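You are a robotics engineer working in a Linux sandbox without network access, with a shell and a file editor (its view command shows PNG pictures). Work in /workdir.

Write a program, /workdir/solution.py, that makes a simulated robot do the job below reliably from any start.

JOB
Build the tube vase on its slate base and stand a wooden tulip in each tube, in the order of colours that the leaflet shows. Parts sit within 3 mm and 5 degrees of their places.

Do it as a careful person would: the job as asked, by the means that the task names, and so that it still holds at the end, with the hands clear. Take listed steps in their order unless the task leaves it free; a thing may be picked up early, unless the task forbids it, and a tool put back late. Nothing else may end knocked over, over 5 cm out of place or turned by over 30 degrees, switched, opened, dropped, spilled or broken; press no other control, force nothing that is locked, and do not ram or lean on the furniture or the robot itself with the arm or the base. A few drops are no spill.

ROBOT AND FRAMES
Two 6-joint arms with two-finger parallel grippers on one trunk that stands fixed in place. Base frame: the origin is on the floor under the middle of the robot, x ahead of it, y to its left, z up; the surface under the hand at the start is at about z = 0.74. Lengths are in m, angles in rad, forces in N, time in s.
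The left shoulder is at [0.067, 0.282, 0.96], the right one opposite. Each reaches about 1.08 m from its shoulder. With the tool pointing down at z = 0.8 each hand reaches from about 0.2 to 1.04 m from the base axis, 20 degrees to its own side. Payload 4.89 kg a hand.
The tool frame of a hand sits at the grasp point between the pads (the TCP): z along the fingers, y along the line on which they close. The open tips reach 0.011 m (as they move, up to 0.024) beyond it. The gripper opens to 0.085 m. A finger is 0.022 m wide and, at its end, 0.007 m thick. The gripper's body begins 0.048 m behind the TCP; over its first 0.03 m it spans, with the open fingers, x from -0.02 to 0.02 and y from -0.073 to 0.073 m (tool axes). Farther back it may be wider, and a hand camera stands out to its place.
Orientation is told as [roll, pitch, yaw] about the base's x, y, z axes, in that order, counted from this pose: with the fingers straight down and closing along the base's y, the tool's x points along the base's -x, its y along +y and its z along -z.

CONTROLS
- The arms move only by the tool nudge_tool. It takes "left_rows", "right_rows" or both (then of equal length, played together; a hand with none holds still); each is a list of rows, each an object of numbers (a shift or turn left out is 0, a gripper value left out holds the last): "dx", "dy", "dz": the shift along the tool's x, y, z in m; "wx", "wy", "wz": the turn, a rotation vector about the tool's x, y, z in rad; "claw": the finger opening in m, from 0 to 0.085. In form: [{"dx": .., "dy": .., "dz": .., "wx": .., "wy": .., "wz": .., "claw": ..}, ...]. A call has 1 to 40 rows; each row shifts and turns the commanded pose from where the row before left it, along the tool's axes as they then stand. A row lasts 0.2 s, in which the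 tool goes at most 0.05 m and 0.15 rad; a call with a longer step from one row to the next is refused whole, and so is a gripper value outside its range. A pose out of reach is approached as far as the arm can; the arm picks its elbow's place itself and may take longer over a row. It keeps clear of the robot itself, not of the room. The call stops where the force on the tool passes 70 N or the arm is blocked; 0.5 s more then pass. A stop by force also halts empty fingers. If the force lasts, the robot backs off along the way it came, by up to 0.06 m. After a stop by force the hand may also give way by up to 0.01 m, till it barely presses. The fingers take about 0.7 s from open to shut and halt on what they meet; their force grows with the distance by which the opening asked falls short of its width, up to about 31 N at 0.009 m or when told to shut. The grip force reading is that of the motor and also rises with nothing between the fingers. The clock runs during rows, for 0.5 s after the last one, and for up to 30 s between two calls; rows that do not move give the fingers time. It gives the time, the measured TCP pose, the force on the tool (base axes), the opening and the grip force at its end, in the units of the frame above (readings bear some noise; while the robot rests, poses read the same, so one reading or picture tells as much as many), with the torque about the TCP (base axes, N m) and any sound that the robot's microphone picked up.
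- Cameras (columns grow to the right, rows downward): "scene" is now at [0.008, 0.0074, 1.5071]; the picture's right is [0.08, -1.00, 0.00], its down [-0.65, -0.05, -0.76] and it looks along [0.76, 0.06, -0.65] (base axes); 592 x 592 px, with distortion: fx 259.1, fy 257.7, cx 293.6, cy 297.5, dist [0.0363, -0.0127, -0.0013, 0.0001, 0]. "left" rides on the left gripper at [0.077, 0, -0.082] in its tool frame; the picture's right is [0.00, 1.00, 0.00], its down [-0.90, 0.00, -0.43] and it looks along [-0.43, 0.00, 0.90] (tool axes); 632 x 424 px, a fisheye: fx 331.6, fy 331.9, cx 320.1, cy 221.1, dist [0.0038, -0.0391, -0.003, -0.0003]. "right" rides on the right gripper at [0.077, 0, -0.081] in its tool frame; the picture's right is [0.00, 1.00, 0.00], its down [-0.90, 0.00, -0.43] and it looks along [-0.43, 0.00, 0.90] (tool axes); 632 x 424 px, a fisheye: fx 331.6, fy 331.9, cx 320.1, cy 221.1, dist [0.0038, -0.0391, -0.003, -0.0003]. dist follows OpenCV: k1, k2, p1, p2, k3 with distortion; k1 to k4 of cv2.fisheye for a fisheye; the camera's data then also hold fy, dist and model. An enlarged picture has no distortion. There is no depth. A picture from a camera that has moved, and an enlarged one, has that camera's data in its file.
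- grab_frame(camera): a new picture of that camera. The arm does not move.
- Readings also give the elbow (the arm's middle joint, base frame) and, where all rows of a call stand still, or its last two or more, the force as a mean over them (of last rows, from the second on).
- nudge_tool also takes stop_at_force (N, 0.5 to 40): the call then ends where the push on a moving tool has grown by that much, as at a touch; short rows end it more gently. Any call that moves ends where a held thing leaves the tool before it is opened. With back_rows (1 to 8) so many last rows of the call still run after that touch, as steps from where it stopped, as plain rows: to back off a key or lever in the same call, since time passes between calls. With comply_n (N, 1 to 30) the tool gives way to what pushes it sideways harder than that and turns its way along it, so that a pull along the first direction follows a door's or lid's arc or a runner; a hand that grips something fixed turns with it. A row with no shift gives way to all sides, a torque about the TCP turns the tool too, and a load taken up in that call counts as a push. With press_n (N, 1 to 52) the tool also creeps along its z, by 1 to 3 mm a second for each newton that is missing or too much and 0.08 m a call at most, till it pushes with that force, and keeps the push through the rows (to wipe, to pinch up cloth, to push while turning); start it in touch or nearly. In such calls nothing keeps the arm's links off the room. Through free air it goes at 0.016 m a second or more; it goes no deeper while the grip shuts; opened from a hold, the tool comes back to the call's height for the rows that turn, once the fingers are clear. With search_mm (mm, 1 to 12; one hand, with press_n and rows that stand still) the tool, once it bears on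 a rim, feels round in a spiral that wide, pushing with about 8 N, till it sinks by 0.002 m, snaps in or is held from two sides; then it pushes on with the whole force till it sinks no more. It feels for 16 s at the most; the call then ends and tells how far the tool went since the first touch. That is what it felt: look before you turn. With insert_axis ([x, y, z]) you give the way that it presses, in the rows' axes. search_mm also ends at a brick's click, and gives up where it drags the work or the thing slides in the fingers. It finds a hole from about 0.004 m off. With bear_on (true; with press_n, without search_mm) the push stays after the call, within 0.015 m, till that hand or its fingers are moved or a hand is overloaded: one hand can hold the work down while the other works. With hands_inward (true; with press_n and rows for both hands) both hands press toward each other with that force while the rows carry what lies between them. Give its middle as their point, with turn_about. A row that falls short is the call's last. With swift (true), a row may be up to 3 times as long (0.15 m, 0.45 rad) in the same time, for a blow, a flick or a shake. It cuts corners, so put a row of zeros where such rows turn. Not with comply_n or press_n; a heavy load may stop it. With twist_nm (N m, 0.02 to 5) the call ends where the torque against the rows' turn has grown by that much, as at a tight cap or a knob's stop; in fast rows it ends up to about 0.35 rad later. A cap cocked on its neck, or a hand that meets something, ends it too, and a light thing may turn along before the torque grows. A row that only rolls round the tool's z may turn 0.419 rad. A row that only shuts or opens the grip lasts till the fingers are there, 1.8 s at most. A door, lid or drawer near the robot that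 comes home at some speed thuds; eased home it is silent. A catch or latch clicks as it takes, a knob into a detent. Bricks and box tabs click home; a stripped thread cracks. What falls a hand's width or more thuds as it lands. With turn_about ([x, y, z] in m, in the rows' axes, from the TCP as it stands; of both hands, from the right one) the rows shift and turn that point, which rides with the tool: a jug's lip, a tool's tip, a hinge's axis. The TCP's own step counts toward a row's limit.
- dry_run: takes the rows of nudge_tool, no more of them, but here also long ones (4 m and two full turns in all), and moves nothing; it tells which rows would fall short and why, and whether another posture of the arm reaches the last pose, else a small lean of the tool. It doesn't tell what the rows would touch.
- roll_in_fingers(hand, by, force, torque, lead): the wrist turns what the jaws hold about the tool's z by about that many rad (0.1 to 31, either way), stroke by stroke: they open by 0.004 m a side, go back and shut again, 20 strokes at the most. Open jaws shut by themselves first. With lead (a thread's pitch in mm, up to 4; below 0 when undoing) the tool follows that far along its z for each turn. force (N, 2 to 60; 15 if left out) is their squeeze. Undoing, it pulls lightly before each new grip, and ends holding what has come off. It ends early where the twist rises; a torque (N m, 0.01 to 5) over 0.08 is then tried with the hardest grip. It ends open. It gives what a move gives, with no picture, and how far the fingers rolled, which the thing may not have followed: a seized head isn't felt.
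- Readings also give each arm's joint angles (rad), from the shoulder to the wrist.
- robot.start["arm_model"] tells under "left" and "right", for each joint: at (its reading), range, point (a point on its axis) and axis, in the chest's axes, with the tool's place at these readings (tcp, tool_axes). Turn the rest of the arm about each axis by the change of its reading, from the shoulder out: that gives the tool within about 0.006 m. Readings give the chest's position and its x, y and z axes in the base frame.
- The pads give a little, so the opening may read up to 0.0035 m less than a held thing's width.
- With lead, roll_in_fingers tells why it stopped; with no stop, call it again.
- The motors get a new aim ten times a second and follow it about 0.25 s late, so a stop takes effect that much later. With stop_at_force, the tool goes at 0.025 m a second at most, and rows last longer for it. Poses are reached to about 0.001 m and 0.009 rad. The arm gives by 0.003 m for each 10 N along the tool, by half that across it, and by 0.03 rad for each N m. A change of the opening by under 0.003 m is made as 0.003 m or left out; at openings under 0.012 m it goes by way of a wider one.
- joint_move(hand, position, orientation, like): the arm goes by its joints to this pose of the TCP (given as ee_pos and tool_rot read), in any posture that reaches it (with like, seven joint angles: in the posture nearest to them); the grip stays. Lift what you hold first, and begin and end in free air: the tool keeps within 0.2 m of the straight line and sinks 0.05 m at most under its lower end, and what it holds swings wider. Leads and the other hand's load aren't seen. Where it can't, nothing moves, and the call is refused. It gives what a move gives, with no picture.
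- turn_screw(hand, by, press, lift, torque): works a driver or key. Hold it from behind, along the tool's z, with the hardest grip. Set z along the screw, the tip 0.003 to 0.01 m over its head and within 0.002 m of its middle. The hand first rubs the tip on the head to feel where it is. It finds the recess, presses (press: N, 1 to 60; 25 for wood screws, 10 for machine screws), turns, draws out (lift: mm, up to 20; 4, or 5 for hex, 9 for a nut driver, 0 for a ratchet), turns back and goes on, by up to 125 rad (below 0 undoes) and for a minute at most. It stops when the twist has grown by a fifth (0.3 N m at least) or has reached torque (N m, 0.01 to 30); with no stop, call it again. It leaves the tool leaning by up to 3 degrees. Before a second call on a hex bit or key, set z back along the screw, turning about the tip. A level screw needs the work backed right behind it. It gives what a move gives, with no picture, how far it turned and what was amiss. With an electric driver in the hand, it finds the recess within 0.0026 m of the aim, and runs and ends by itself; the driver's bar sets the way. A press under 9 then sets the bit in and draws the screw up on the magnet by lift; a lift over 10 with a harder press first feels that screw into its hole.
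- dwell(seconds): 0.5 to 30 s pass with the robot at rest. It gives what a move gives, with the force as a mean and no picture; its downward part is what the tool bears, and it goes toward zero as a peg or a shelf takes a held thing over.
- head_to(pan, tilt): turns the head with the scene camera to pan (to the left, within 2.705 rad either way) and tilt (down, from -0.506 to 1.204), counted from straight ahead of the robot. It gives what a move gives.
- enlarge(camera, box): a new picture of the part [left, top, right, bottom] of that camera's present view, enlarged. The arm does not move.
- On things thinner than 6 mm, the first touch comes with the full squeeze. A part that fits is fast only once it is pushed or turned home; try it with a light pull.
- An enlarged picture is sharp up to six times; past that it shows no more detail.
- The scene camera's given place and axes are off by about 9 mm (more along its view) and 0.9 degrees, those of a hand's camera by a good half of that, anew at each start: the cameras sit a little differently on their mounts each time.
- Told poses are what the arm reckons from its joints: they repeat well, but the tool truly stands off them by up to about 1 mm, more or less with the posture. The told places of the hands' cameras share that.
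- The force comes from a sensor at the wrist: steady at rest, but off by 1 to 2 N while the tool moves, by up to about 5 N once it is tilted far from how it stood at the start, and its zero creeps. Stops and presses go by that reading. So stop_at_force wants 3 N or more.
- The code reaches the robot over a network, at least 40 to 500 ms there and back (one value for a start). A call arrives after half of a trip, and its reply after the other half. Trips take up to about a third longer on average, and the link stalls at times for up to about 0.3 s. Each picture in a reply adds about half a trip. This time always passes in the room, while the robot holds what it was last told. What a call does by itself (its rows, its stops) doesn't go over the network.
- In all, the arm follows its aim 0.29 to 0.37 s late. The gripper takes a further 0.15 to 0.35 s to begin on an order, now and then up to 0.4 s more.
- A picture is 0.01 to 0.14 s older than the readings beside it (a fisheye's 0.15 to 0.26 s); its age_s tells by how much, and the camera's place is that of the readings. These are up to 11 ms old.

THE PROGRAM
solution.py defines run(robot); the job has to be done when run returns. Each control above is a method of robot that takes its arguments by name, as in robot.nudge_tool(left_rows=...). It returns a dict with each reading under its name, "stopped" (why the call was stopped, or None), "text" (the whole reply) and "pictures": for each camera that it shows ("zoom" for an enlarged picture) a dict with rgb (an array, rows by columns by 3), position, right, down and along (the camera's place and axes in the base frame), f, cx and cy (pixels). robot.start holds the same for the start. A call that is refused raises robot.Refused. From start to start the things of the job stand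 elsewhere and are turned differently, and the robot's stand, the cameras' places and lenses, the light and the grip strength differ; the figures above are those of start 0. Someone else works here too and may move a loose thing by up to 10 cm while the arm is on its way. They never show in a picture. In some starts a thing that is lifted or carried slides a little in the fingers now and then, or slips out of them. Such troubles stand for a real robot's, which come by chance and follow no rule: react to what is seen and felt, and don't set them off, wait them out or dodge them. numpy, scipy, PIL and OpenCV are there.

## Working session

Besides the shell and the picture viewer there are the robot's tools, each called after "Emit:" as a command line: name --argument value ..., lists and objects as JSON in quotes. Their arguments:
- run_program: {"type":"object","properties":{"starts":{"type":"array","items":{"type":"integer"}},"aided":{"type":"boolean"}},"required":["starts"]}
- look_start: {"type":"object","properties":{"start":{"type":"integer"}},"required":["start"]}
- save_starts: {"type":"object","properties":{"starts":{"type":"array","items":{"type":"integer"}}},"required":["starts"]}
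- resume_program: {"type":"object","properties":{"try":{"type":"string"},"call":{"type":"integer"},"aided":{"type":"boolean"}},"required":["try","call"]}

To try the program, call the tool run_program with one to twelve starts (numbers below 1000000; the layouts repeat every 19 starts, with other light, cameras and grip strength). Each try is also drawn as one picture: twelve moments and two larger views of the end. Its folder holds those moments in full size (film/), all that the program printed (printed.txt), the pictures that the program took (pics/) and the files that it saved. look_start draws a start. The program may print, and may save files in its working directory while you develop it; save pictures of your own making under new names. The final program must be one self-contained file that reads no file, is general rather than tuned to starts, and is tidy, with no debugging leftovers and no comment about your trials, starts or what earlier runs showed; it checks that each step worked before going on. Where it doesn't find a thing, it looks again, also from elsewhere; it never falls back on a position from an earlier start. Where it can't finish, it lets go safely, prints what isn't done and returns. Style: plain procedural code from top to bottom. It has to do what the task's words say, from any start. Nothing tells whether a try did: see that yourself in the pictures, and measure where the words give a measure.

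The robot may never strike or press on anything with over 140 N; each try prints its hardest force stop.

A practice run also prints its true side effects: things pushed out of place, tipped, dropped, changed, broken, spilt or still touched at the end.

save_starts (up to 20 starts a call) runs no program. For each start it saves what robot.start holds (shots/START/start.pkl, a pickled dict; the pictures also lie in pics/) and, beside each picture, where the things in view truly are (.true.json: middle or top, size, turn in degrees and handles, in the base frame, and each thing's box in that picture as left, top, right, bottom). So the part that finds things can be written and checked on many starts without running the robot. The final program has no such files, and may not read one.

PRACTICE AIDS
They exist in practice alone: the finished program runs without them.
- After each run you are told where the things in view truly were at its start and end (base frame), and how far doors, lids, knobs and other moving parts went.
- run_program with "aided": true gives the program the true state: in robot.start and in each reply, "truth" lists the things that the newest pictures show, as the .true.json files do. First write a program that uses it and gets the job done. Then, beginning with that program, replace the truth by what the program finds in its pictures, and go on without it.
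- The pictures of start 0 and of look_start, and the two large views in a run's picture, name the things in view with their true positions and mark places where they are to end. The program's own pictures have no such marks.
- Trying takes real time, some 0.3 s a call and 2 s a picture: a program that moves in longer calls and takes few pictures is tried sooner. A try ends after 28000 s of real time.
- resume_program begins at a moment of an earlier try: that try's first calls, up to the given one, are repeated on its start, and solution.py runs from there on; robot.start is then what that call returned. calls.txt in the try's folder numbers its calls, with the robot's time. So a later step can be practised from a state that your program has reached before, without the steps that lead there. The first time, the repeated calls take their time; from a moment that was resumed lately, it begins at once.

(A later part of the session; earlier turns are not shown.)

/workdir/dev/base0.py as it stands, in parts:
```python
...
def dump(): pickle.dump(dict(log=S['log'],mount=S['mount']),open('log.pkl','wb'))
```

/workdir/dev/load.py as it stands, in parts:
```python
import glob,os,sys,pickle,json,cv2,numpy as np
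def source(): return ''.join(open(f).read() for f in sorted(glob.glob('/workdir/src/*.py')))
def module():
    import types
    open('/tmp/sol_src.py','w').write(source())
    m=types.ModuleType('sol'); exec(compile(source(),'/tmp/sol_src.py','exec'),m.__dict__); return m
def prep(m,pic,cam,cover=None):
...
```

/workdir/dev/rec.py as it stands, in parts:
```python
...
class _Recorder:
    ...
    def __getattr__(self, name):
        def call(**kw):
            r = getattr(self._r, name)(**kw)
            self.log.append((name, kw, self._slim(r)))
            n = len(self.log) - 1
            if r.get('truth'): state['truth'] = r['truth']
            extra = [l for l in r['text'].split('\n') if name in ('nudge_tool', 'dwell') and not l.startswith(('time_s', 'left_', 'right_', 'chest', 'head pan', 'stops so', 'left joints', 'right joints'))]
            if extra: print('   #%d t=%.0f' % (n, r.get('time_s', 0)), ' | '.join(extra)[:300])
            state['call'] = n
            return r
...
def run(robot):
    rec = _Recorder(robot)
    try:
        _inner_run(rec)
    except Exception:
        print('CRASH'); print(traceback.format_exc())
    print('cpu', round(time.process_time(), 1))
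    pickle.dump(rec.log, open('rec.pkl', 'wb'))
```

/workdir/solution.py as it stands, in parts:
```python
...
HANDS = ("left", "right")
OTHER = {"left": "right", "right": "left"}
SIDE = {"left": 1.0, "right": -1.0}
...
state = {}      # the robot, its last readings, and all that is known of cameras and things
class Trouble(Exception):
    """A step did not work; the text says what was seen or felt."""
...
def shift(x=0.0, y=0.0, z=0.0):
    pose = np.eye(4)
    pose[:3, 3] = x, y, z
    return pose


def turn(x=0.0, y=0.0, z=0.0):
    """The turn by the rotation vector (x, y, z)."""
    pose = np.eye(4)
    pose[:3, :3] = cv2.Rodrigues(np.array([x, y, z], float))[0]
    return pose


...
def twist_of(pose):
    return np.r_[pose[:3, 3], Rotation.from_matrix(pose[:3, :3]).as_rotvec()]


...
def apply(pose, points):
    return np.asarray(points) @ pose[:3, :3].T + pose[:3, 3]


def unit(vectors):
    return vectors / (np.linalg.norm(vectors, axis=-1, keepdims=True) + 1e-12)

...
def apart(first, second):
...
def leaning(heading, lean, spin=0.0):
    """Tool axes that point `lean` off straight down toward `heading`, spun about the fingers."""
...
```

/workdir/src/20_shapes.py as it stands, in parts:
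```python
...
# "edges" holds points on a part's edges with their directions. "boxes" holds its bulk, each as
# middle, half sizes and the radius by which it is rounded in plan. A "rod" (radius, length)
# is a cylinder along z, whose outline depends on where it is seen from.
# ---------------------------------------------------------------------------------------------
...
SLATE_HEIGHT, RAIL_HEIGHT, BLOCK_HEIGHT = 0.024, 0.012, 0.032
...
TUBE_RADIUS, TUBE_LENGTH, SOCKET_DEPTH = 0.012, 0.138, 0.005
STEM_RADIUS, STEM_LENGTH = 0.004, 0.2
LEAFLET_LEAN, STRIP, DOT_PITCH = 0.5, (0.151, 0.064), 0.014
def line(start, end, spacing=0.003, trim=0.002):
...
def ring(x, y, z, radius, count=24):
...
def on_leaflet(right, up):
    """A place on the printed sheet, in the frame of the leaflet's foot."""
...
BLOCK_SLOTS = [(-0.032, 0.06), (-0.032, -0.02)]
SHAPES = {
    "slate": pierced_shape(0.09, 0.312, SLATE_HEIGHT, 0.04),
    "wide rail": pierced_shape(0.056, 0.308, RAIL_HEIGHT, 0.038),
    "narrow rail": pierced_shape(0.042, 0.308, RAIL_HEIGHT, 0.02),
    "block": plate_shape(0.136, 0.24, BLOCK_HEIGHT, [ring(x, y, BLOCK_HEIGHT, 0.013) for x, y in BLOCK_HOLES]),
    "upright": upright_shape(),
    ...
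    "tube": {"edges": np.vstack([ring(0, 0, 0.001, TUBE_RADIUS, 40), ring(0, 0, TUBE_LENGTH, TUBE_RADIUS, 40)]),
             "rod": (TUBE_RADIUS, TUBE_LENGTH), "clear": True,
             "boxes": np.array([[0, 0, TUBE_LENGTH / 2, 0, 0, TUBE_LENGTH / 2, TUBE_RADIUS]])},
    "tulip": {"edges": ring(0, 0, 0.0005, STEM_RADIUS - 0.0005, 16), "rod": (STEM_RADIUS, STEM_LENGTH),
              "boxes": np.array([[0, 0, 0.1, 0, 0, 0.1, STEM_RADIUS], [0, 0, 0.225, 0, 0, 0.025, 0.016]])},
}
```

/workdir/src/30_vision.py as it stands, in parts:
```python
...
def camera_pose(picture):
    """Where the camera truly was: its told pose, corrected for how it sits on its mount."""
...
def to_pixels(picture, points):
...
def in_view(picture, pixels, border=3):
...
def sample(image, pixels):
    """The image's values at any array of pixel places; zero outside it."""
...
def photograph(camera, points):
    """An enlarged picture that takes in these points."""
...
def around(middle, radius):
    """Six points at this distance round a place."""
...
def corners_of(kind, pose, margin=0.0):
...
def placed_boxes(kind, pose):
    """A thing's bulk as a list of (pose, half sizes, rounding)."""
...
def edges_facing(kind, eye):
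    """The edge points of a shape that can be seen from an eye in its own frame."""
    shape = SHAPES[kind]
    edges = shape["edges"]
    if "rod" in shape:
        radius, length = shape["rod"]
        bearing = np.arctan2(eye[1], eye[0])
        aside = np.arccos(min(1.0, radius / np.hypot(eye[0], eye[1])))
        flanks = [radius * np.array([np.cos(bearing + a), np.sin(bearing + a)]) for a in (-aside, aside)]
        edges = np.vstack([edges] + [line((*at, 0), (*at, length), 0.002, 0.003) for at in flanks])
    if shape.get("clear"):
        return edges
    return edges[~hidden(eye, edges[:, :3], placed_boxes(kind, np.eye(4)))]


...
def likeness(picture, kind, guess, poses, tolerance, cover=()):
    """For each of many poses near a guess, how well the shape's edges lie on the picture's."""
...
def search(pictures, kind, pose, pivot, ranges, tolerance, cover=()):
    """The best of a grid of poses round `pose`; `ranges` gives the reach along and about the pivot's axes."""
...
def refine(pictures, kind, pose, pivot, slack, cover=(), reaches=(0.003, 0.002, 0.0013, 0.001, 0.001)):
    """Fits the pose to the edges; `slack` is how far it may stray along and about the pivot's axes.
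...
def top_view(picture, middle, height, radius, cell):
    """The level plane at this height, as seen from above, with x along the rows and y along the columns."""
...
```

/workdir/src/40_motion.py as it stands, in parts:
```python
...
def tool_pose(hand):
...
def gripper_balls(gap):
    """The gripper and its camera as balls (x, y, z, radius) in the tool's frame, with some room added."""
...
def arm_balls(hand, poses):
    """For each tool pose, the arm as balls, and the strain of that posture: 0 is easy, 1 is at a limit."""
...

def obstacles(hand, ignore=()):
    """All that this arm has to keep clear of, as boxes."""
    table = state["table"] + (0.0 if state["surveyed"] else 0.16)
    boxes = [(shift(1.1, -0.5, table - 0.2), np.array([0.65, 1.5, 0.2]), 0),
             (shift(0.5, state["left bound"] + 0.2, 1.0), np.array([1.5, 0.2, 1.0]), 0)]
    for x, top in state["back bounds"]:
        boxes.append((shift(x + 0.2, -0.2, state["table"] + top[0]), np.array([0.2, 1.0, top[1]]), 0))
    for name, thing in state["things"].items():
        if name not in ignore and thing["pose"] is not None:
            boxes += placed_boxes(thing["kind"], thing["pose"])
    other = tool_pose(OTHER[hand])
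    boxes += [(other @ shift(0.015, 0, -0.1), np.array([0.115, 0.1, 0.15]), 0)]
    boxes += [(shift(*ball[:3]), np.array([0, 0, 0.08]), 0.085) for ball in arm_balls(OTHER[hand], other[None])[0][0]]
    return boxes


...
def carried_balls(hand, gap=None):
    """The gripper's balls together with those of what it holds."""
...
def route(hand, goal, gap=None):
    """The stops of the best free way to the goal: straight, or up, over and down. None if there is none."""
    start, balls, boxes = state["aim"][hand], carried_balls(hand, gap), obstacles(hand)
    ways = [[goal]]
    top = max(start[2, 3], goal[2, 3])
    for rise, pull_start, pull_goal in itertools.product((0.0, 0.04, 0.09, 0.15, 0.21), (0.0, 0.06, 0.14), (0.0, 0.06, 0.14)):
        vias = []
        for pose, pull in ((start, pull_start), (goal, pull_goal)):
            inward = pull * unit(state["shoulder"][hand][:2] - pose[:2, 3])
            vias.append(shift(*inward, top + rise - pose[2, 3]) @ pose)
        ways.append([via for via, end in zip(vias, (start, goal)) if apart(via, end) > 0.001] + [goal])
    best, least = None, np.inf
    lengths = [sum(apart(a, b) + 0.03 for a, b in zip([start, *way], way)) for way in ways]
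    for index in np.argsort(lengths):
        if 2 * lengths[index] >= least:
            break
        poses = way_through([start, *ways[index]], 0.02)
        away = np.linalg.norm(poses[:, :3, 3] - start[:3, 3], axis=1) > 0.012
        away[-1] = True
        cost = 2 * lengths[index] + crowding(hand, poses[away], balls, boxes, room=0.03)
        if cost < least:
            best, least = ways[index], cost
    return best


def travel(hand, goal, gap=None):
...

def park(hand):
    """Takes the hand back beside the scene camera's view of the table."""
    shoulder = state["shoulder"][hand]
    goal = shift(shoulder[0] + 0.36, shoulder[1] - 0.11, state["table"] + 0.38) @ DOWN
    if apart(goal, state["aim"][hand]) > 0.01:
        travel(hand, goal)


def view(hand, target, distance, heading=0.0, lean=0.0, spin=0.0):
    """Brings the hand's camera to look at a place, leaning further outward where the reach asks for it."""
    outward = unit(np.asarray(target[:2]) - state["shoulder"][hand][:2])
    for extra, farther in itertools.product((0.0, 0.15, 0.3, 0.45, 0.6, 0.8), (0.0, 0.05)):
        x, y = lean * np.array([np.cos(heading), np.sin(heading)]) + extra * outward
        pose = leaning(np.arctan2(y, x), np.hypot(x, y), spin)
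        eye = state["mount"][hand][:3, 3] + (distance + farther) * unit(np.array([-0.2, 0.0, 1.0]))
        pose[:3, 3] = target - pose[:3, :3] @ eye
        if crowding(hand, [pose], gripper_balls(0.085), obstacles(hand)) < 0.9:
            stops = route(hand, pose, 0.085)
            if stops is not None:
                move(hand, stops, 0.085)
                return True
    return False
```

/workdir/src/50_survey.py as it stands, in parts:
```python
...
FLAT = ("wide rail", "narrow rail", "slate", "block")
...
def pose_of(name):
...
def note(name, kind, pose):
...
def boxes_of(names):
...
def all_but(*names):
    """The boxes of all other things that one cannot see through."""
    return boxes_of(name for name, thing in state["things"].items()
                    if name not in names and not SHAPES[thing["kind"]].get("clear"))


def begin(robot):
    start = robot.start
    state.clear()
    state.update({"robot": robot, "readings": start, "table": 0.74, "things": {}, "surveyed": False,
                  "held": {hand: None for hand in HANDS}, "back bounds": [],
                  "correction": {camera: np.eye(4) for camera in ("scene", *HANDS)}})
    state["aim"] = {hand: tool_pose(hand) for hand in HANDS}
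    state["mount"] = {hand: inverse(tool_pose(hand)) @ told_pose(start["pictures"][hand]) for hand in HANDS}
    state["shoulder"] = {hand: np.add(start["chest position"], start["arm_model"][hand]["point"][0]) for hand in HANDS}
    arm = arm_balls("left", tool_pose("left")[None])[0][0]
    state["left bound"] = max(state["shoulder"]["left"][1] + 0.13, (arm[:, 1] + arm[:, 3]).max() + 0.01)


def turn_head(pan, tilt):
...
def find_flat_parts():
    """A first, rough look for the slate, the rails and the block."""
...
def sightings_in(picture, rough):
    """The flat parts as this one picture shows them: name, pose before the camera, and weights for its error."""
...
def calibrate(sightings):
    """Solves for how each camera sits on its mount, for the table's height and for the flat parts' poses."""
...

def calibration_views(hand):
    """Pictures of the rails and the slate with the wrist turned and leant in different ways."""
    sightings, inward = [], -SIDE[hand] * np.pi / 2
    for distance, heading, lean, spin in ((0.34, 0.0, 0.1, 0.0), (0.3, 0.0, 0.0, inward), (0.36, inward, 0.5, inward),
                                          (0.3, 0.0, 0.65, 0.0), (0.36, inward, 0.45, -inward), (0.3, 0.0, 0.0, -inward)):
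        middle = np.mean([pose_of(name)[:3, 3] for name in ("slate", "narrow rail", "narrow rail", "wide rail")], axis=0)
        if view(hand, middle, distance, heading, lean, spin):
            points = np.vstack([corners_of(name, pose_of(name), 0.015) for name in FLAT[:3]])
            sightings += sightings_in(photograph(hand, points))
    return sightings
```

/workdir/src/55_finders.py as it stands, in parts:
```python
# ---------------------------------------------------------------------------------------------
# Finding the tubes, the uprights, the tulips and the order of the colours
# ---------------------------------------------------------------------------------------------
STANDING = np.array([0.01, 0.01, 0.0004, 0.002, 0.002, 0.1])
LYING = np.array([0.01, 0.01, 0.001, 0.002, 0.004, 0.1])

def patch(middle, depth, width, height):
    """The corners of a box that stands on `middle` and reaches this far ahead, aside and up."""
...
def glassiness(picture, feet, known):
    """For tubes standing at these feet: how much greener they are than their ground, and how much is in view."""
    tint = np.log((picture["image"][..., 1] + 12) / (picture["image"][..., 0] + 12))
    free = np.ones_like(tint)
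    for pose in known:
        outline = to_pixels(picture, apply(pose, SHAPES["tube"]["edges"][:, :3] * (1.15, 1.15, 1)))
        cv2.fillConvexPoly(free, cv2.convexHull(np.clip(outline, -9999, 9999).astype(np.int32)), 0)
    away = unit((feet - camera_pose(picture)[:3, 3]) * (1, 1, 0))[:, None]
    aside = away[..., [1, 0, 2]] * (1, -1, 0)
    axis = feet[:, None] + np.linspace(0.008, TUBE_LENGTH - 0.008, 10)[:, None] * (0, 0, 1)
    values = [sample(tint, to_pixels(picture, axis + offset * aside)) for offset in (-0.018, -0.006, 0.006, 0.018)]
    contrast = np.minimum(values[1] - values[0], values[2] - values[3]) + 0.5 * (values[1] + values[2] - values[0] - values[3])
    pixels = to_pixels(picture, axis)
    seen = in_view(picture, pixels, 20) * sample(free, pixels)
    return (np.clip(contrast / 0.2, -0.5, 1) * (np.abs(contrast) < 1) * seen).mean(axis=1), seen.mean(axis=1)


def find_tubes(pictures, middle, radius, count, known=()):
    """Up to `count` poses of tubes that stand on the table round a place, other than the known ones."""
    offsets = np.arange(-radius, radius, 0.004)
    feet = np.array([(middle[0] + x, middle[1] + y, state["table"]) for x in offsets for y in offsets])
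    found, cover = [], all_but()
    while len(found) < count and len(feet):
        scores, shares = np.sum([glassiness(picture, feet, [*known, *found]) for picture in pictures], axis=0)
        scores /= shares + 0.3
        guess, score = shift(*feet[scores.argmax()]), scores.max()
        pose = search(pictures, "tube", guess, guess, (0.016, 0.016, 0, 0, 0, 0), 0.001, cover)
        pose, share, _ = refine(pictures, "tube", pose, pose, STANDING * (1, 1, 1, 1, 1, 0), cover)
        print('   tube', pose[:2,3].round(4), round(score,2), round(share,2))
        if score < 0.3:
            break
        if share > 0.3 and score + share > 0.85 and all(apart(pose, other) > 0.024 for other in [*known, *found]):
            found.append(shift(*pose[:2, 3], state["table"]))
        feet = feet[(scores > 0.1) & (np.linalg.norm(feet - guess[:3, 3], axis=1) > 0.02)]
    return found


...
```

View /workdir/v/a.png

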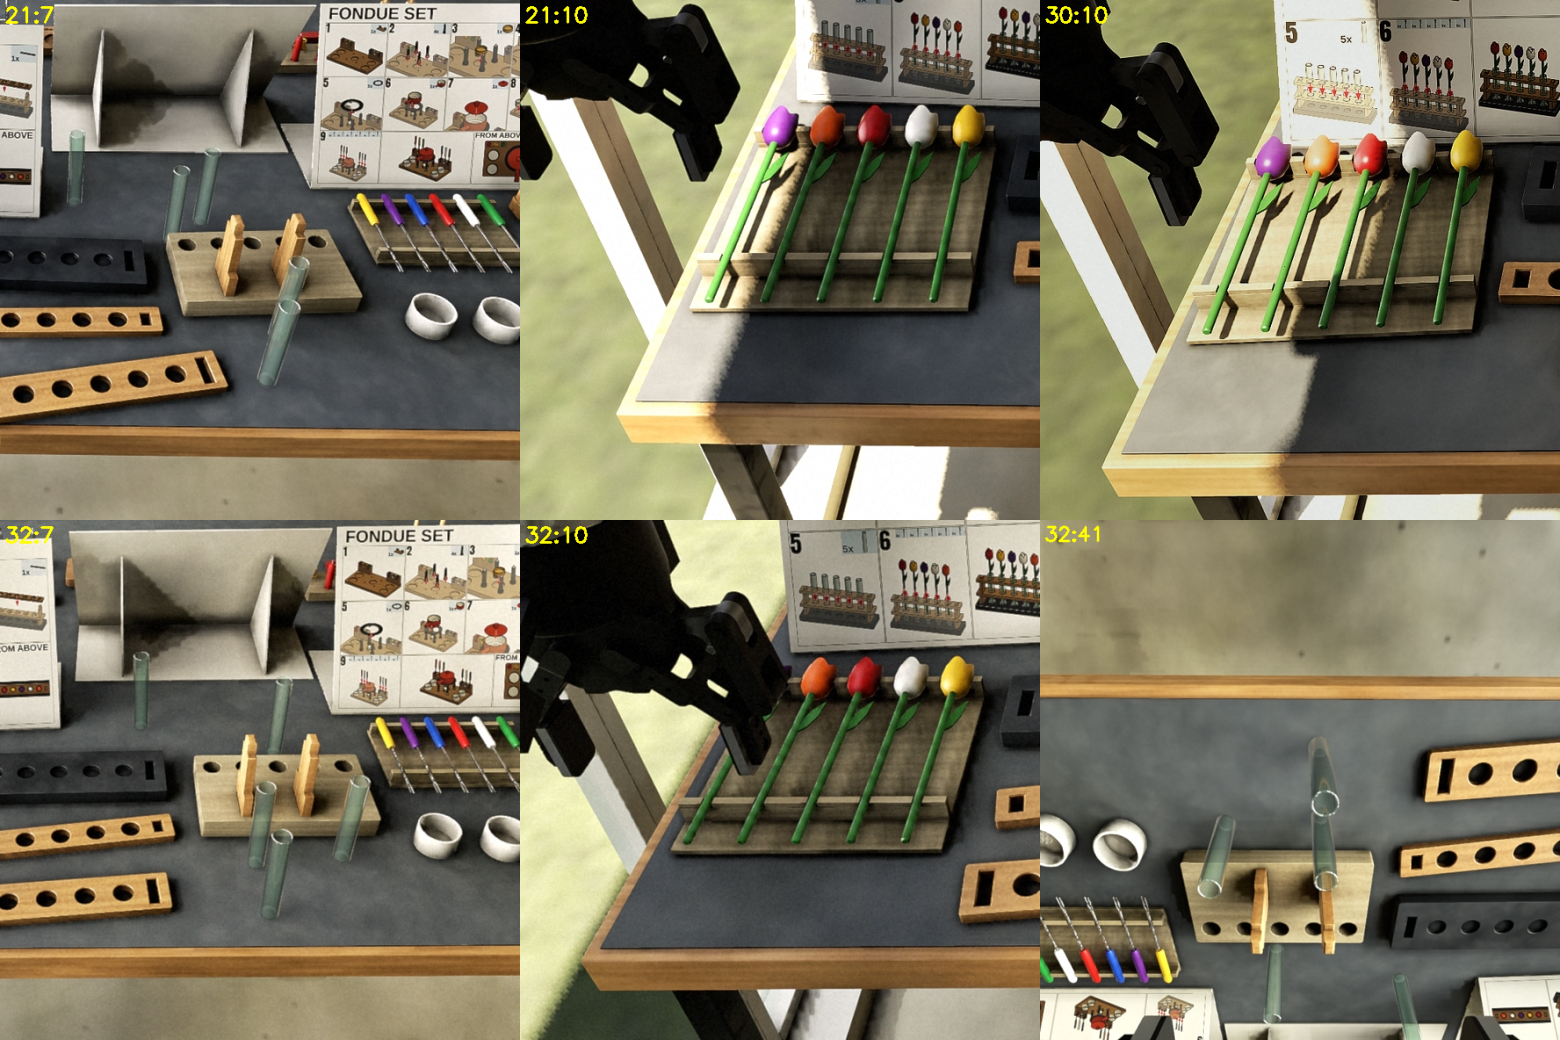

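```bash
cd /workdir; python - <<'EOF'
s=open('src/20_shapes.py').read()
s=s.replace('''# middle, half sizes and the radius by which it is rounded in plan. A "rod" (radius, length)
# is a cylinder along z, whose outline depends on where it is seen from.''','''# middle, half sizes and the radius by which it is rounded in plan. A round part has a "profile"
# of (radius, z) pairs, because its outline depends on where it is seen from.''')
s=s.replace('''"rod": (TUBE_RADIUS, TUBE_LENGTH), "clear": True,''','''"profile": [((TUBE_RADIUS, 0.003), (TUBE_RADIUS, TUBE_LENGTH))], "clear": True,''')
s=s.replace('''    "tulip": {"edges": ring(0, 0, 0.0005, STEM_RADIUS - 0.0005, 16), "rod": (STEM_RADIUS, STEM_LENGTH),
''','''    "tulip": {"edges": ring(0, 0, 0.0005, STEM_RADIUS - 0.0005, 16),
              "profile": [((STEM_RADIUS, 0.002), (STEM_RADIUS, 0.145)), ((0.011, 0.205), (0.0155, 0.215)), ((0.016, 0.217), (0.0145, 0.24))],
''')
s=s.replace('''[0, 0, 0.225, 0, 0, 0.025, 0.016]])},
''','''[0, 0, 0.225, 0, 0, 0.025, 0.016]])},
    "rest": {"boxes": np.array([[0, 0, 0.004, 0.112, 0.127, 0.004, 0], [-0.076, 0, 0.016, 0.005, 0.127, 0.016, 0],
                                [0.098, 0, 0.011, 0.005, 0.127, 0.011, 0]])},
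''')
open('src/20_shapes.py','w').write(s)
s=open('src/30_vision.py').read()
a=s.index('    if "rod" in shape:'); b=s.index('    if shape.get("clear")')
s=s[:a]+'''    for (ends, side) in itertools.product(shape.get("profile", ()), (-1, 1)):
        bearing = np.arctan2(eye[1], eye[0]) + side * np.arccos(min(1.0, ends[0][0] / np.hypot(eye[0], eye[1])))
        flank = [(radius * np.cos(bearing), radius * np.sin(bearing), z) for radius, z in ends]
        edges = np.vstack([edges, line(*flank, 0.002, 0.001)])
'''.replace('(ends, side)','ends, side')+s[b:]
open('src/30_vision.py','w').write(s)

s=open('src/40_motion.py').read()
a=s.index('def obstacles'); b=s.index('# ---------------------------------------------------------------------------------------------\n# The arms: moves')
s=s[:a]+'''def obstacles(ignore=(), arm=None):
    """The room, the things on the table and perhaps an arm, as boxes to keep clear of."""
    table = state["table"] + (0.0 if state["surveyed"] else 0.16)
    boxes = [(shift(1.1, -0.5, table - 0.2), np.array([0.65, 1.5, 0.2]), 0),
             (shift(0.5, state["left bound"] + 0.2, 1.0), np.array([1.5, 0.2, 1.0]), 0), *state["backdrop"]]
    for name, thing in state["things"].items():
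        if name not in ignore and thing["pose"] is not None:
            sway = 0.012 if thing["kind"] == "tulip" and name in state["places"] else 0.0
            boxes += [(pose, half, rounding + sway * rounding / 0.016) for pose, half, rounding in placed_boxes(thing["kind"], thing["pose"])]
    if arm:
        boxes += [(tool_pose(arm) @ shift(0.015, 0, -0.1), np.array([0.115, 0.1, 0.15]), 0)]
        boxes += [(shift(*ball[:3]), np.array([0, 0, 0.08]), 0.085) for ball in arm_balls(arm, tool_pose(arm)[None])[0][0]]
    return [np.array(column) for column in zip(*boxes)]


def gaps_to(centres, radii, boxes):
    """The gaps between balls and boxes, with the boxes along the first axis."""
    poses, halves, roundings = boxes
    outside = np.maximum(np.abs((centres.reshape(-1, 3) - poses[:, None, :3, 3]) @ poses[:, :3, :3]) - halves[:, None], 0)
    level = np.maximum(np.hypot(outside[..., 0], outside[..., 1]) - roundings[:, None], 0)
    return np.hypot(level, outside[..., 2]).reshape(len(poses), *centres.shape[:-1]) - radii


def crowding(hand, poses, balls, boxes, room=0.015):
    """A cost for passing through these tool poses: infinite if one is out of reach or touches something."""
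    poses = np.asarray(poses)
    arm, strain = arm_balls(hand, poses)
    if strain.max() > 1:
        return np.inf
    carried = balls[:, :3] @ poses[:, :3, :3].transpose(0, 2, 1) + poses[:, None, :3, 3]
    cost = strain.max() ** 2
    for centres, radii, space in ((carried, balls[:, 3], room), (arm[..., :3], arm[0, :, 3], 0.03)):
        middles = centres.mean(axis=1)
        spread = (np.linalg.norm(centres - middles[:, None], axis=2) + radii).max()
        near = gaps_to(middles, spread, boxes).min(axis=1) < space
        gaps = gaps_to(centres, radii, [column[near] for column in boxes]).min(axis=2)
        if (gaps < 0).any():
            return np.inf
        tight = np.maximum(0, 1 - gaps / space) ** 2
        cost += (tight.max(axis=1) + tight.mean(axis=1)).sum() / 2
    return cost


'''+s[b:]
s=s.replace('carried_balls(hand, gap), obstacles(hand)','carried_balls(hand, gap), obstacles(arm=OTHER[hand])')
s=s.replace('gripper_balls(0.085), obstacles(hand))','gripper_balls(0.085), obstacles(arm=OTHER[hand]))')
a=s.index('def park'); b=s.index('def view')
s=s[:a]+'''def park(hand):
    """Takes the hand back to where it overlooks the table and hides none of it from the scene camera."""
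    shoulder = state["shoulder"][hand]
    place, heading, lean = {"left": ((0.38, -0.13, 0.5), -0.3, 0.3), "right": ((0.36, -0.08, 0.36), 0.7, 0.55)}[hand]
    goal = shift(*np.add((*shoulder[:2], state["start table"]), place)) @ leaning(heading, lean, heading)
    if apart(goal, state["aim"][hand]) > 0.01:
        travel(hand, goal, None if state["held"][hand] else 0.085)


'''.replace('state["start table"]','state["table"]')+s[b:]
open('src/40_motion.py','w').write(s)

s=open('src/50_survey.py').read()
s=s.replace('"back bounds": [],','"backdrop": [], "places": {},')
s=s.replace('''    return boxes_of(name for name, thing in state["things"].items()
                    if name not in names and not SHAPES[thing["kind"]].get("clear"))''','''    return boxes_of(name for name, thing in state["things"].items()
                    if name not in names and not SHAPES[thing["kind"]].get("clear") and thing["kind"] != "rest")''')
a=s.index('def calibration_views')
s=s[:a]+'''def calibration_views(hand):
    """Pictures of the rails and the slate with the wrist turned and leant in different ways."""
    pictures, inward = [], -SIDE[hand] * np.pi / 2
    for distance, heading, lean, spin in ((0.34, 0.0, 0.1, 0.0), (0.3, 0.0, 0.0, inward), (0.36, inward, 0.5, inward),
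                                          (0.36, inward, 0.45, -inward), (0.3, 0.0, 0.0, -inward), (0.38, 0.0, 0.6, 0.0)):
        middle = np.mean([pose_of(name)[:3, 3] for name in ("slate", "narrow rail")], axis=0)
        if view(hand, middle, distance, heading, lean, spin):
            near = [name for name in FLAT[:3] if np.linalg.norm(pose_of(name)[:3, 3] - middle) < 0.2]
            pictures.append(photograph(hand, np.vstack([corners_of(name, pose_of(name), 0.015) for name in near])))
    return pictures
'''
open('src/50_survey.py','w').write(s)
EOF
python - <<'EOF'
s=open('/workdir/src/55_finders.py').read()
a=s.index('def find_tubes'); 
s=s[:a]+'''def close_ups(kind, pose, cameras, margin=0.015):
    return [photograph(camera, corners_of(kind, pose, margin)) for camera in cameras]


def find_tubes(pictures, middle, radius, count, known=()):
    """Up to `count` poses of tubes that stand on the table round a place, other than the known ones."""
    offsets = np.arange(-radius, radius, 0.004)
    feet = np.array([(middle[0] + x, middle[1] + y, state["table"]) for x in offsets for y in offsets])
    found, cover, cameras = [], all_but(), sorted({picture["camera"] for picture in pictures})
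    for _ in range(count + 4):
        scores, shares = np.sum([glassiness(picture, feet, [*known, *found]) for picture in pictures], axis=0)
        scores /= shares + 0.3
        guess, score = shift(*feet[scores.argmax()]), scores.max()
        if score < 0.3 or len(found) == count:
            break
        closer = close_ups("tube", guess, cameras, 0.025)
        pose = search(closer, "tube", guess, guess, (0.016, 0.016, 0, 0, 0, 0), 0.001, cover)
        pose, share, _ = refine(closer, "tube", pose, pose, STANDING * (1, 1, 1, 1, 1, 0), cover)
        match = np.mean([likeness(picture, "tube", pose, pose[None], 0.0008, cover)[0] for picture in closer])
        log('tube', pose[:2, 3], score, share, match)
        if score + share > 0.8 and all(apart(pose, other) > 0.024 for other in [*known, *found]):
            found.append(shift(*pose[:2, 3], state["table"]))
        feet = feet[(scores > min(0.1, np.median(scores))) & (np.linalg.norm(feet - guess[:3, 3], axis=1) > 0.02)]
    return found


def find_upright(pictures, name, guess, reach):
    """The pose of a standing upright near the guess, or None."""
    cover = all_but(name)
    pose = search(pictures, "upright", guess, guess, (reach, reach, 0, 0, 0, 0.1), 0.001, cover)
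    pose, share, _ = refine(pictures, "upright", pose, pose, np.array([0.01, 0.01, 0.001, 0.01, 0.005, 0.05]), cover)
    log('upright', pose[:3, 3], twist_of(pose)[3:], share)
    return pose if share > 0.35 else None


def hue_of(colour):
    """A colour as a point in the colour wheel, with white in the middle."""
    hue, saturation, _ = cv2.cvtColor(np.float32([[colour]]), cv2.COLOR_RGB2HSV)[0, 0]
    return saturation * np.array([np.cos(np.radians(hue)), np.sin(np.radians(hue))])


def flower_colour(pictures, pose):
    """The colour of a tulip's head where it is darkest, because sunlight washes the colours out."""
    points = apply(pose, np.vstack([ring(0, 0, z, radius)[:, :3] for z in np.arange(0.214, 0.234, 0.002) for radius in (0.006, 0.0115)]))
    colours = np.vstack([sample(picture["image"], to_pixels(picture, points)) for picture in pictures])
    return np.median(colours[np.argsort(colours.sum(axis=1))[:len(colours) // 4]], axis=0)


def lying(foot, heading):
    """The pose of a round part that lies level, with its x upward."""
    return shift(*foot) @ turn(z=heading) @ turn(y=np.pi / 2) @ turn(z=np.pi)


def greenness(image):
    red, green, blue = np.moveaxis(image + 8, -1, 0)
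    return np.clip(np.log(green / np.maximum(red, blue)) / 0.25, 0, 1)


def find_tulips(pictures, middle, radius, height):
    """The poses of the tulips that lie at this height round a place."""
    views = [top_view(picture, middle, height, radius, 0.002) for picture in pictures]
    green, points = np.mean([greenness(image) * inside for image, inside, _ in views], axis=0).astype(np.float32), views[0][2]
    centre, tracks = (len(green) - 1) / 2, []
    for heading in np.arange(-90, 90, 1.5):
        to_image = cv2.getRotationMatrix2D((centre, centre), heading, 1)
        ridge = cv2.blur(cv2.warpAffine(green, to_image, green.shape, flags=cv2.INTER_LINEAR | cv2.WARP_INVERSE_MAP), (3, 80))
        ridge -= np.maximum(np.roll(ridge, 6, axis=1), np.roll(ridge, -6, axis=1))
        tracks.append(cv2.warpAffine(ridge, to_image, green.shape))
    headings, scores = np.radians(np.argmax(tracks, axis=0) * 1.5 - 90), np.max(tracks, axis=0)
    found = []
    while scores.max() > 0.4:
        at = np.unravel_index(scores.argmax(), scores.shape)
        way = np.array([np.cos(headings[at]), np.sin(headings[at]), 0])
        log('stem', scores.max())
        scores[(np.abs((points - points[at]) @ np.cross((0, 0, 1), way)) < 0.02) & (np.abs((points - points[at]) @ way) < 0.2)] = 0
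        track = points[at] + np.arange(-0.2, 0.2, 0.001)[:, None] * way
        profile = sum(greenness(sample(picture["image"], to_pixels(picture, track))) for picture in pictures)
        pivot = shift(*track[np.convolve(profile, np.ones(200), "same").argmax()]) @ turn(z=headings[at])
        fits = [refine(pictures, "tulip", pivot @ lying((-0.1 * np.cos(flip), 0, 0), flip), pivot, LYING, reaches=(0.002, 0.0013, 0.001))
                for flip in (0, np.pi)]
        matches = [sum(likeness(picture, "tulip", fit[0], fit[0][None], 0.001)[0] for picture in pictures) for fit in fits]
        pose, share, _ = fits[np.argmax(matches)]
        log('tulip', apply(pose, (0, 0, 0.1245)), pose[:3, 2], [fit[1] for fit in fits], matches)
        if share > 0.35:
            found.append(pose)
    return found


def find_leaflet(picture, middle):
    guess = shift(*middle)
    pose = search([picture], "leaflet", guess, guess, (0.1, 0.14, 0, 0, 0, 0.14), 0.003)
    slack = np.array([0.02, 0.02, 0.002, 0.005, 0.02, 0.1])
    pose, share, _ = refine([picture], "leaflet", pose, pose, slack, reaches=(0.006, 0.003, 0.002, 0.001))
    log('leaflet', pose[:3, 3], twist_of(pose)[3:], share)
    return pose if share > 0.25 else None


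def read_strip(camera, leaflet):
    """The colours of the five flowers in the leaflet's view from above, from left to right. None if unclear."""
    picture = photograph(camera, apply(leaflet, around(on_leaflet(*STRIP), 0.075)))
    pose, share, _ = refine([picture], "leaflet", leaflet, leaflet, np.array([0.005, 0.005, 0.005, 0.003, 0.003, 0.003]))
    colours = []
    for right, up in [(place * DOT_PITCH, 0) for place in range(-2, 3)] + [(0, 0.025)]:
        spot = [on_leaflet(STRIP[0] + right + a, STRIP[1] + up + b) for a, b in ring(0, 0, 0, 0.002, 12)[:, :2]]
        colours.append(np.median(sample(picture["image"], to_pixels(picture, apply(pose, spot))), axis=0))
    log('strip', share, np.round(colours))
    return [colour * 200 / colours[-1] for colour in colours[:-1]] if share > 0.6 else None
'''
s=s.replace('LYING = np.array([0.01, 0.01, 0.001, 0.002, 0.004, 0.1])','LYING = np.array([0.002, 0.01, 0.001, 0.0, 0.003, 0.1])')
s=s.replace('''    seen = in_view(picture, pixels, 20) * sample(free, pixels)
''','''    slant = 1 - unit(axis - camera_pose(picture)[:3, 3])[..., 2] ** 2
    seen = in_view(picture, pixels, 20) * sample(free, pixels) * np.minimum(1, slant / 0.35)
''')
open('/workdir/src/55_finders.py','w').write(s)
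EOF
cat > src/58_stock.py <<'EOF'
# ---------------------------------------------------------------------------------------------
# Taking stock
# ---------------------------------------------------------------------------------------------

UPRIGHTS = ("first upright", "second upright")
TUBES = tuple(f"tube {number}" for number in range(1, 6))
TULIPS = tuple(f"tulip {number}" for number in range(1, 6))


def calibrate_cameras():
    slate, block = pose_of("slate")[:3, 3], pose_of("block")[:3, 3]
    pictures = [photograph("scene", patch(slate - (0.1, 0, 0), 0.2, 0.2, 0.03)),
                photograph("scene", patch((slate + block) / 2, 0.2, 0.33, 0.03))]
    for hand in HANDS:
        pictures += calibration_views(hand)
        park(hand)
        pictures.append(photograph(hand, np.vstack([corners_of(name, pose_of(name), 0.02) for name in FLAT])))
    for rough in (True, False, False):
        sightings = [sighting for picture in pictures for sighting in sightings_in(picture, rough)]
        agreed = calibrate(sightings)
    log('calibration', len(agreed), agreed.sum(), state["table"], [twist_of(state["correction"][h]) for h in HANDS])
    for hand in HANDS:
        if sum(good and sighting[0]["camera"] == hand for good, sighting in zip(agreed, sightings)) < 6:
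            raise Trouble(f"the {hand} camera's pictures do not agree with each other")


def survey_uprights():
    for name, (x, y) in zip(UPRIGHTS, BLOCK_SLOTS):
        guess = pose_of("block") @ shift(x, y, BLOCK_HEIGHT)
        note(name, "upright", find_upright(close_ups("upright", guess, ("scene", "right")), name, guess, 0.006))


def survey_tubes():
    middle = pose_of("block")[:3, 3] + (0.02, 0.1, 0)
    pictures = [photograph(camera, patch(middle, 0.28, 0.3, TUBE_LENGTH)) for camera in ("scene", *HANDS)]
    for name, pose in itertools.zip_longest(TUBES, find_tubes(pictures, middle, 0.38, 5)):
        note(name, "tube", pose)


def survey_tulips():
    """Finds the tulips, and numbers them by the tubes that the leaflet shows them in."""
    slate = pose_of("slate")[:3, 3]
    middle = slate + (-0.08, 0.32, 0.029)
    pictures = [photograph(camera, patch(middle, 0.21, 0.21, 0.02)) for camera in ("scene", "left")]
    poses = find_tulips(pictures, middle, 0.27, middle[2])
    leaflet = find_leaflet(photograph("scene", patch(slate + (0.19, 0.2, 0), 0.1, 0.3, 0.28)), slate + (0.13, 0.2, 0))
    note("leaflet", "leaflet", leaflet)
    wanted = read_strip("scene", leaflet)
    colours = [flower_colour(pictures, pose) for pose in poses]
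    unlike = np.array([[np.sum((hue_of(dot) - hue_of(colour)) ** 2) for colour in colours] for dot in wanted])
    log('colours', np.round(colours), linear_sum_assignment(unlike)[1], [pose[1, 3] for pose in poses])
    for name, index in zip(TULIPS, linear_sum_assignment(unlike)[1]):
        note(name, "tulip", poses[index])
    middle = np.mean([apply(pose, (0, 0, 0.124)) for pose in poses], axis=0)
    note("rest", "rest", shift(*middle[:2], state["table"]) @ turn(z=np.median([np.arctan2(pose[1, 2], pose[0, 2]) for pose in poses])))
    state["left bound"] = max(state["left bound"], middle[1] + 0.26)


def survey():
    for hand in HANDS:
        park(hand)
    turn_head(0.0, 0.65)
    find_flat_parts()
    calibrate_cameras()
    survey_uprights()
    survey_tubes()
    survey_tulips()
    far = max(pose_of(name)[0, 3] for name in TUBES if pose_of(name) is not None)
    behind = pose_of("slate")[0, 3] + 0.12
    state["backdrop"] = [(shift(max(far + 0.035, behind) + 0.2, -0.3, state["table"] + 0.1), np.array([0.2, 0.8, 0.1]), 0),
                         (shift(max(far, behind) + 0.2, -0.3, state["table"] + 0.265), np.array([0.2, 0.8, 0.075]), 0)]
    state["surveyed"] = True

EOF
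cat > dev/log.py <<'EOF'


def _fmt(v):
    if isinstance(v, str): return v
    if isinstance(v, (bool, np.bool_)) or v is None: return str(v)
    try:
        a = np.asarray(v, float)
    except Exception:
        return str(v)
    if a.ndim == 0: return '%.4g' % a
    return '[' + ' '.join(_fmt(x) for x in np.round(a, 4)) + ']'
def log(*items):
    LOG.append('#%s ' % state.get('call', 0) + ' '.join(_fmt(v) for v in items))
    if ECHO: print(LOG[-1])
LOG = []; ECHO = False
EOF
python - <<'EOF'
s=open('/workdir/dev/rec.py').read()
s=s.replace("if extra: print('   #%d t=%.0f' % (n, r.get('time_s', 0)), ' | '.join(extra)[:300])","if extra: LOG.append('   #%d t=%.0f ' % (n, r.get('time_s', 0)) + ' | '.join(extra)[:400])")
s=s.replace("    print('cpu', round(time.process_time(), 1))\n","    open('log.txt', 'w').write('\\n'.join(LOG) + '\\n')\n    pickle.dump({k: state.get(k) for k in ('correction', 'things', 'table', 'mount', 'places', 'held', 'backdrop', 'left bound', 'surveyed')}, open('state.pkl', 'wb'))\n")
open('/workdir/dev/rec.py','w').write(s)
s=open('/workdir/dev/load.py').read()
s=s.replace("sorted(glob.glob('/workdir/src/*.py')))","sorted(glob.glob('/workdir/src/*.py'))+['/workdir/dev/log.py'])").replace("m.__dict__); return m","m.__dict__); m.ECHO=True; return m")
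open('/workdir/dev/load.py','w').write(s)
EOF
cat > dev/m5.py <<'EOF'


def run(robot):
    begin(robot)
    survey()
EOF
cat src/*.py dev/m5.py dev/log.py dev/rec.py > solution.py; python -c "import ast;ast.parse(open('solution.py').read())"
```

```text
(no output)
```

Emit:
run_program --starts '[21,30,32]' --aided true

```text
start 21: the program ran to its end; ended at 123 s after 61 calls; force stops 0; side effects: none; picture: runs/007_start21/film.png
truly, at the start (base frame, m): slate base middle [0.773, 0.011, 0.752], turned -92.0 degrees; oak upright middle [0.723, -0.248, 0.822], turned -87.0 degrees; oak upright middle [0.726, -0.328, 0.822], turned -87.0 degrees; wide rail middle [0.567, -0.069, 0.746], turned -80.0 degrees; narrow rail middle [0.668, -0.002, 0.746], turned -89.0 degrees; glass tube middle [0.653, -0.309, 0.809], turned -15.0 degrees; wooden tulip middle [0.723, 0.316, 0.77], turned -89.0 degrees; glass tube middle [0.925, -0.05, 0.809], turned 76.0 degrees; wooden tulip middle [0.725, 0.216, 0.77], turned -89.0 degrees; glass tube middle [0.835, -0.194, 0.809], turned -58.0 degrees; wooden tulip middle [0.722, 0.416, 0.77], turned -89.0 degrees; glass tube middle [0.582, -0.278, 0.809], turned 120.0 degrees; wooden tulip middle [0.724, 0.266, 0.77], turned -89.0 degrees; glass tube middle [0.879, -0.247, 0.809], turned -127.0 degrees; wooden tulip middle [0.723, 0.366, 0.77], turned -89.0 degrees; tulip rest middle [0.721, 0.317, 0.756], turned -89.0 degrees
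truly, at the end (base frame, m): slate base middle [0.773, 0.011, 0.752], turned -92.0 degrees; oak upright middle [0.723, -0.248, 0.822], turned -87.0 degrees; oak upright middle [0.726, -0.328, 0.822], turned -87.0 degrees; wide rail middle [0.567, -0.069, 0.746], turned -80.0 degrees; narrow rail middle [0.668, -0.002, 0.746], turned -89.0 degrees; glass tube middle [0.653, -0.309, 0.809], turned -15.0 degrees; wooden tulip middle [0.723, 0.316, 0.77], turned -89.0 degrees; glass tube middle [0.925, -0.05, 0.809], turned 76.0 degrees; wooden tulip middle [0.725, 0.216, 0.77], turned -89.0 degrees; glass tube middle [0.835, -0.194, 0.809], turned -58.0 degrees; wooden tulip middle [0.722, 0.416, 0.77], turned -89.0 degrees; glass tube middle [0.582, -0.278, 0.809], turned 120.0 degrees; wooden tulip middle [0.724, 0.266, 0.77], turned -89.0 degrees; glass tube middle [0.879, -0.247, 0.809], turned -127.0 degrees; wooden tulip middle [0.723, 0.366, 0.77], turned -89.0 degrees; dipping dish middle [0.676, -0.516, 0.756], turned 180.0 degrees

start 30: the program ran to its end; ended at 105 s after 61 calls; force stops 0; side effects: none; picture: runs/007_start30/film.png
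truly, at the start (base frame, m): slate base middle [0.819, 0.003, 0.752], turned 88.0 degrees; oak upright middle [0.733, -0.255, 0.822], turned -90.0 degrees; oak upright middle [0.733, -0.335, 0.822], turned -90.0 degrees; wide rail middle [0.61, -0.053, 0.746], turned 89.0 degrees; narrow rail middle [0.69, 0.016, 0.746], turned -91.0 degrees; glass tube middle [0.63, -0.33, 0.809], turned 70.0 degrees; wooden tulip middle [0.745, 0.32, 0.77], turned -87.0 degrees; glass tube middle [0.969, -0.173, 0.809], turned 55.0 degrees; wooden tulip middle [0.749, 0.22, 0.77], turned -87.0 degrees; glass tube middle [0.809, -0.181, 0.809], turned -118.0 degrees; wooden tulip middle [0.74, 0.42, 0.77], turned -87.0 degrees; glass tube middle [0.619, -0.271, 0.809], turned -85.0 degrees; wooden tulip middle [0.747, 0.27, 0.77], turned -87.0 degrees; glass tube middle [0.901, -0.152, 0.809], turned 65.0 degrees; wooden tulip middle [0.742, 0.37, 0.77], turned -87.0 degrees; tube block middle [0.765, -0.315, 0.756], turned -90.0 degrees
truly, at the end (base frame, m): slate base middle [0.819, 0.003, 0.752], turned 88.0 degrees; oak upright middle [0.733, -0.255, 0.822], turned -90.0 degrees; oak upright middle [0.733, -0.335, 0.822], turned -90.0 degrees; wide rail middle [0.61, -0.053, 0.746], turned 89.0 degrees; narrow rail middle [0.69, 0.016, 0.746], turned -91.0 degrees; glass tube middle [0.63, -0.33, 0.809], turned 70.0 degrees; wooden tulip middle [0.745, 0.32, 0.77], turned -87.0 degrees; glass tube middle [0.969, -0.173, 0.809], turned 55.0 degrees; wooden tulip middle [0.749, 0.22, 0.77], turned -87.0 degrees; glass tube middle [0.809, -0.181, 0.809], turned -118.0 degrees; wooden tulip middle [0.74, 0.42, 0.77], turned -87.0 degrees; glass tube middle [0.619, -0.271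, 0.809], turned -85.0 degrees; wooden tulip middle [0.747, 0.27, 0.77], turned -87.0 degrees; glass tube middle [0.901, -0.152, 0.809], turned 65.0 degrees; wooden tulip middle [0.742, 0.37, 0.77], turned -87.0 degrees; dipping dish middle [0.676, -0.516, 0.756], turned 180.0 degrees

start 32: the program ran to its end; ended at 106 s after 61 calls; force stops 0; side effects: none; picture: runs/007_start32/film.png
truly, at the start (base frame, m): slate base middle [0.853, 0.097, 0.752], turned -89.0 degrees; oak upright middle [0.777, -0.163, 0.822], turned -90.0 degrees; oak upright middle [0.777, -0.243, 0.822], turned -90.0 degrees; wide rail middle [0.63, 0.1, 0.746], turned -85.0 degrees; narrow rail middle [0.736, 0.088, 0.746], turned -83.0 degrees; glass tube middle [0.693, -0.17, 0.809], turned 49.0 degrees; wooden tulip middle [0.781, 0.409, 0.77], turned -90.0 degrees; glass tube middle [0.613, -0.175, 0.809], turned -158.0 degrees; wooden tulip middle [0.781, 0.309, 0.77], turned -90.0 degrees; glass tube middle [0.703, -0.286, 0.809], turned -176.0 degrees; wooden tulip middle [0.782, 0.509, 0.77], turned -90.0 degrees; glass tube middle [0.986, -0.028, 0.809], turned 171.0 degrees; wooden tulip middle [0.781, 0.359, 0.77], turned -90.0 degrees; glass tube middle [0.916, -0.232, 0.809], turned -156.0 degrees; wooden tulip middle [0.782, 0.459, 0.77], turned -90.0 degrees; tulip rest middle [0.779, 0.41, 0.756], turned -90.0 degrees
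truly, at the end (base frame, m): slate base middle [0.853, 0.097, 0.752], turned -89.0 degrees; oak upright middle [0.777, -0.163, 0.822], turned -90.0 degrees; oak upright middle [0.777, -0.243, 0.822], turned -90.0 degrees; wide rail middle [0.63, 0.1, 0.746], turned -85.0 degrees; narrow rail middle [0.736, 0.088, 0.746], turned -83.0 degrees; glass tube middle [0.693, -0.17, 0.809], turned 49.0 degrees; wooden tulip middle [0.781, 0.409, 0.77], turned -90.0 degrees; glass tube middle [0.613, -0.175, 0.809], turned -158.0 degrees; wooden tulip middle [0.781, 0.309, 0.77], turned -90.0 degrees; glass tube middle [0.703, -0.286, 0.809], turned -176.0 degrees; wooden tulip middle [0.782, 0.509, 0.77], turned -90.0 degrees; glass tube middle [0.986, -0.028, 0.809], turned 171.0 degrees; wooden tulip middle [0.781, 0.359, 0.77], turned -90.0 degrees; glass tube middle [0.916, -0.232, 0.809], turned -156.0 degrees; wooden tulip middle [0.782, 0.459, 0.77], turned -90.0 degrees
```

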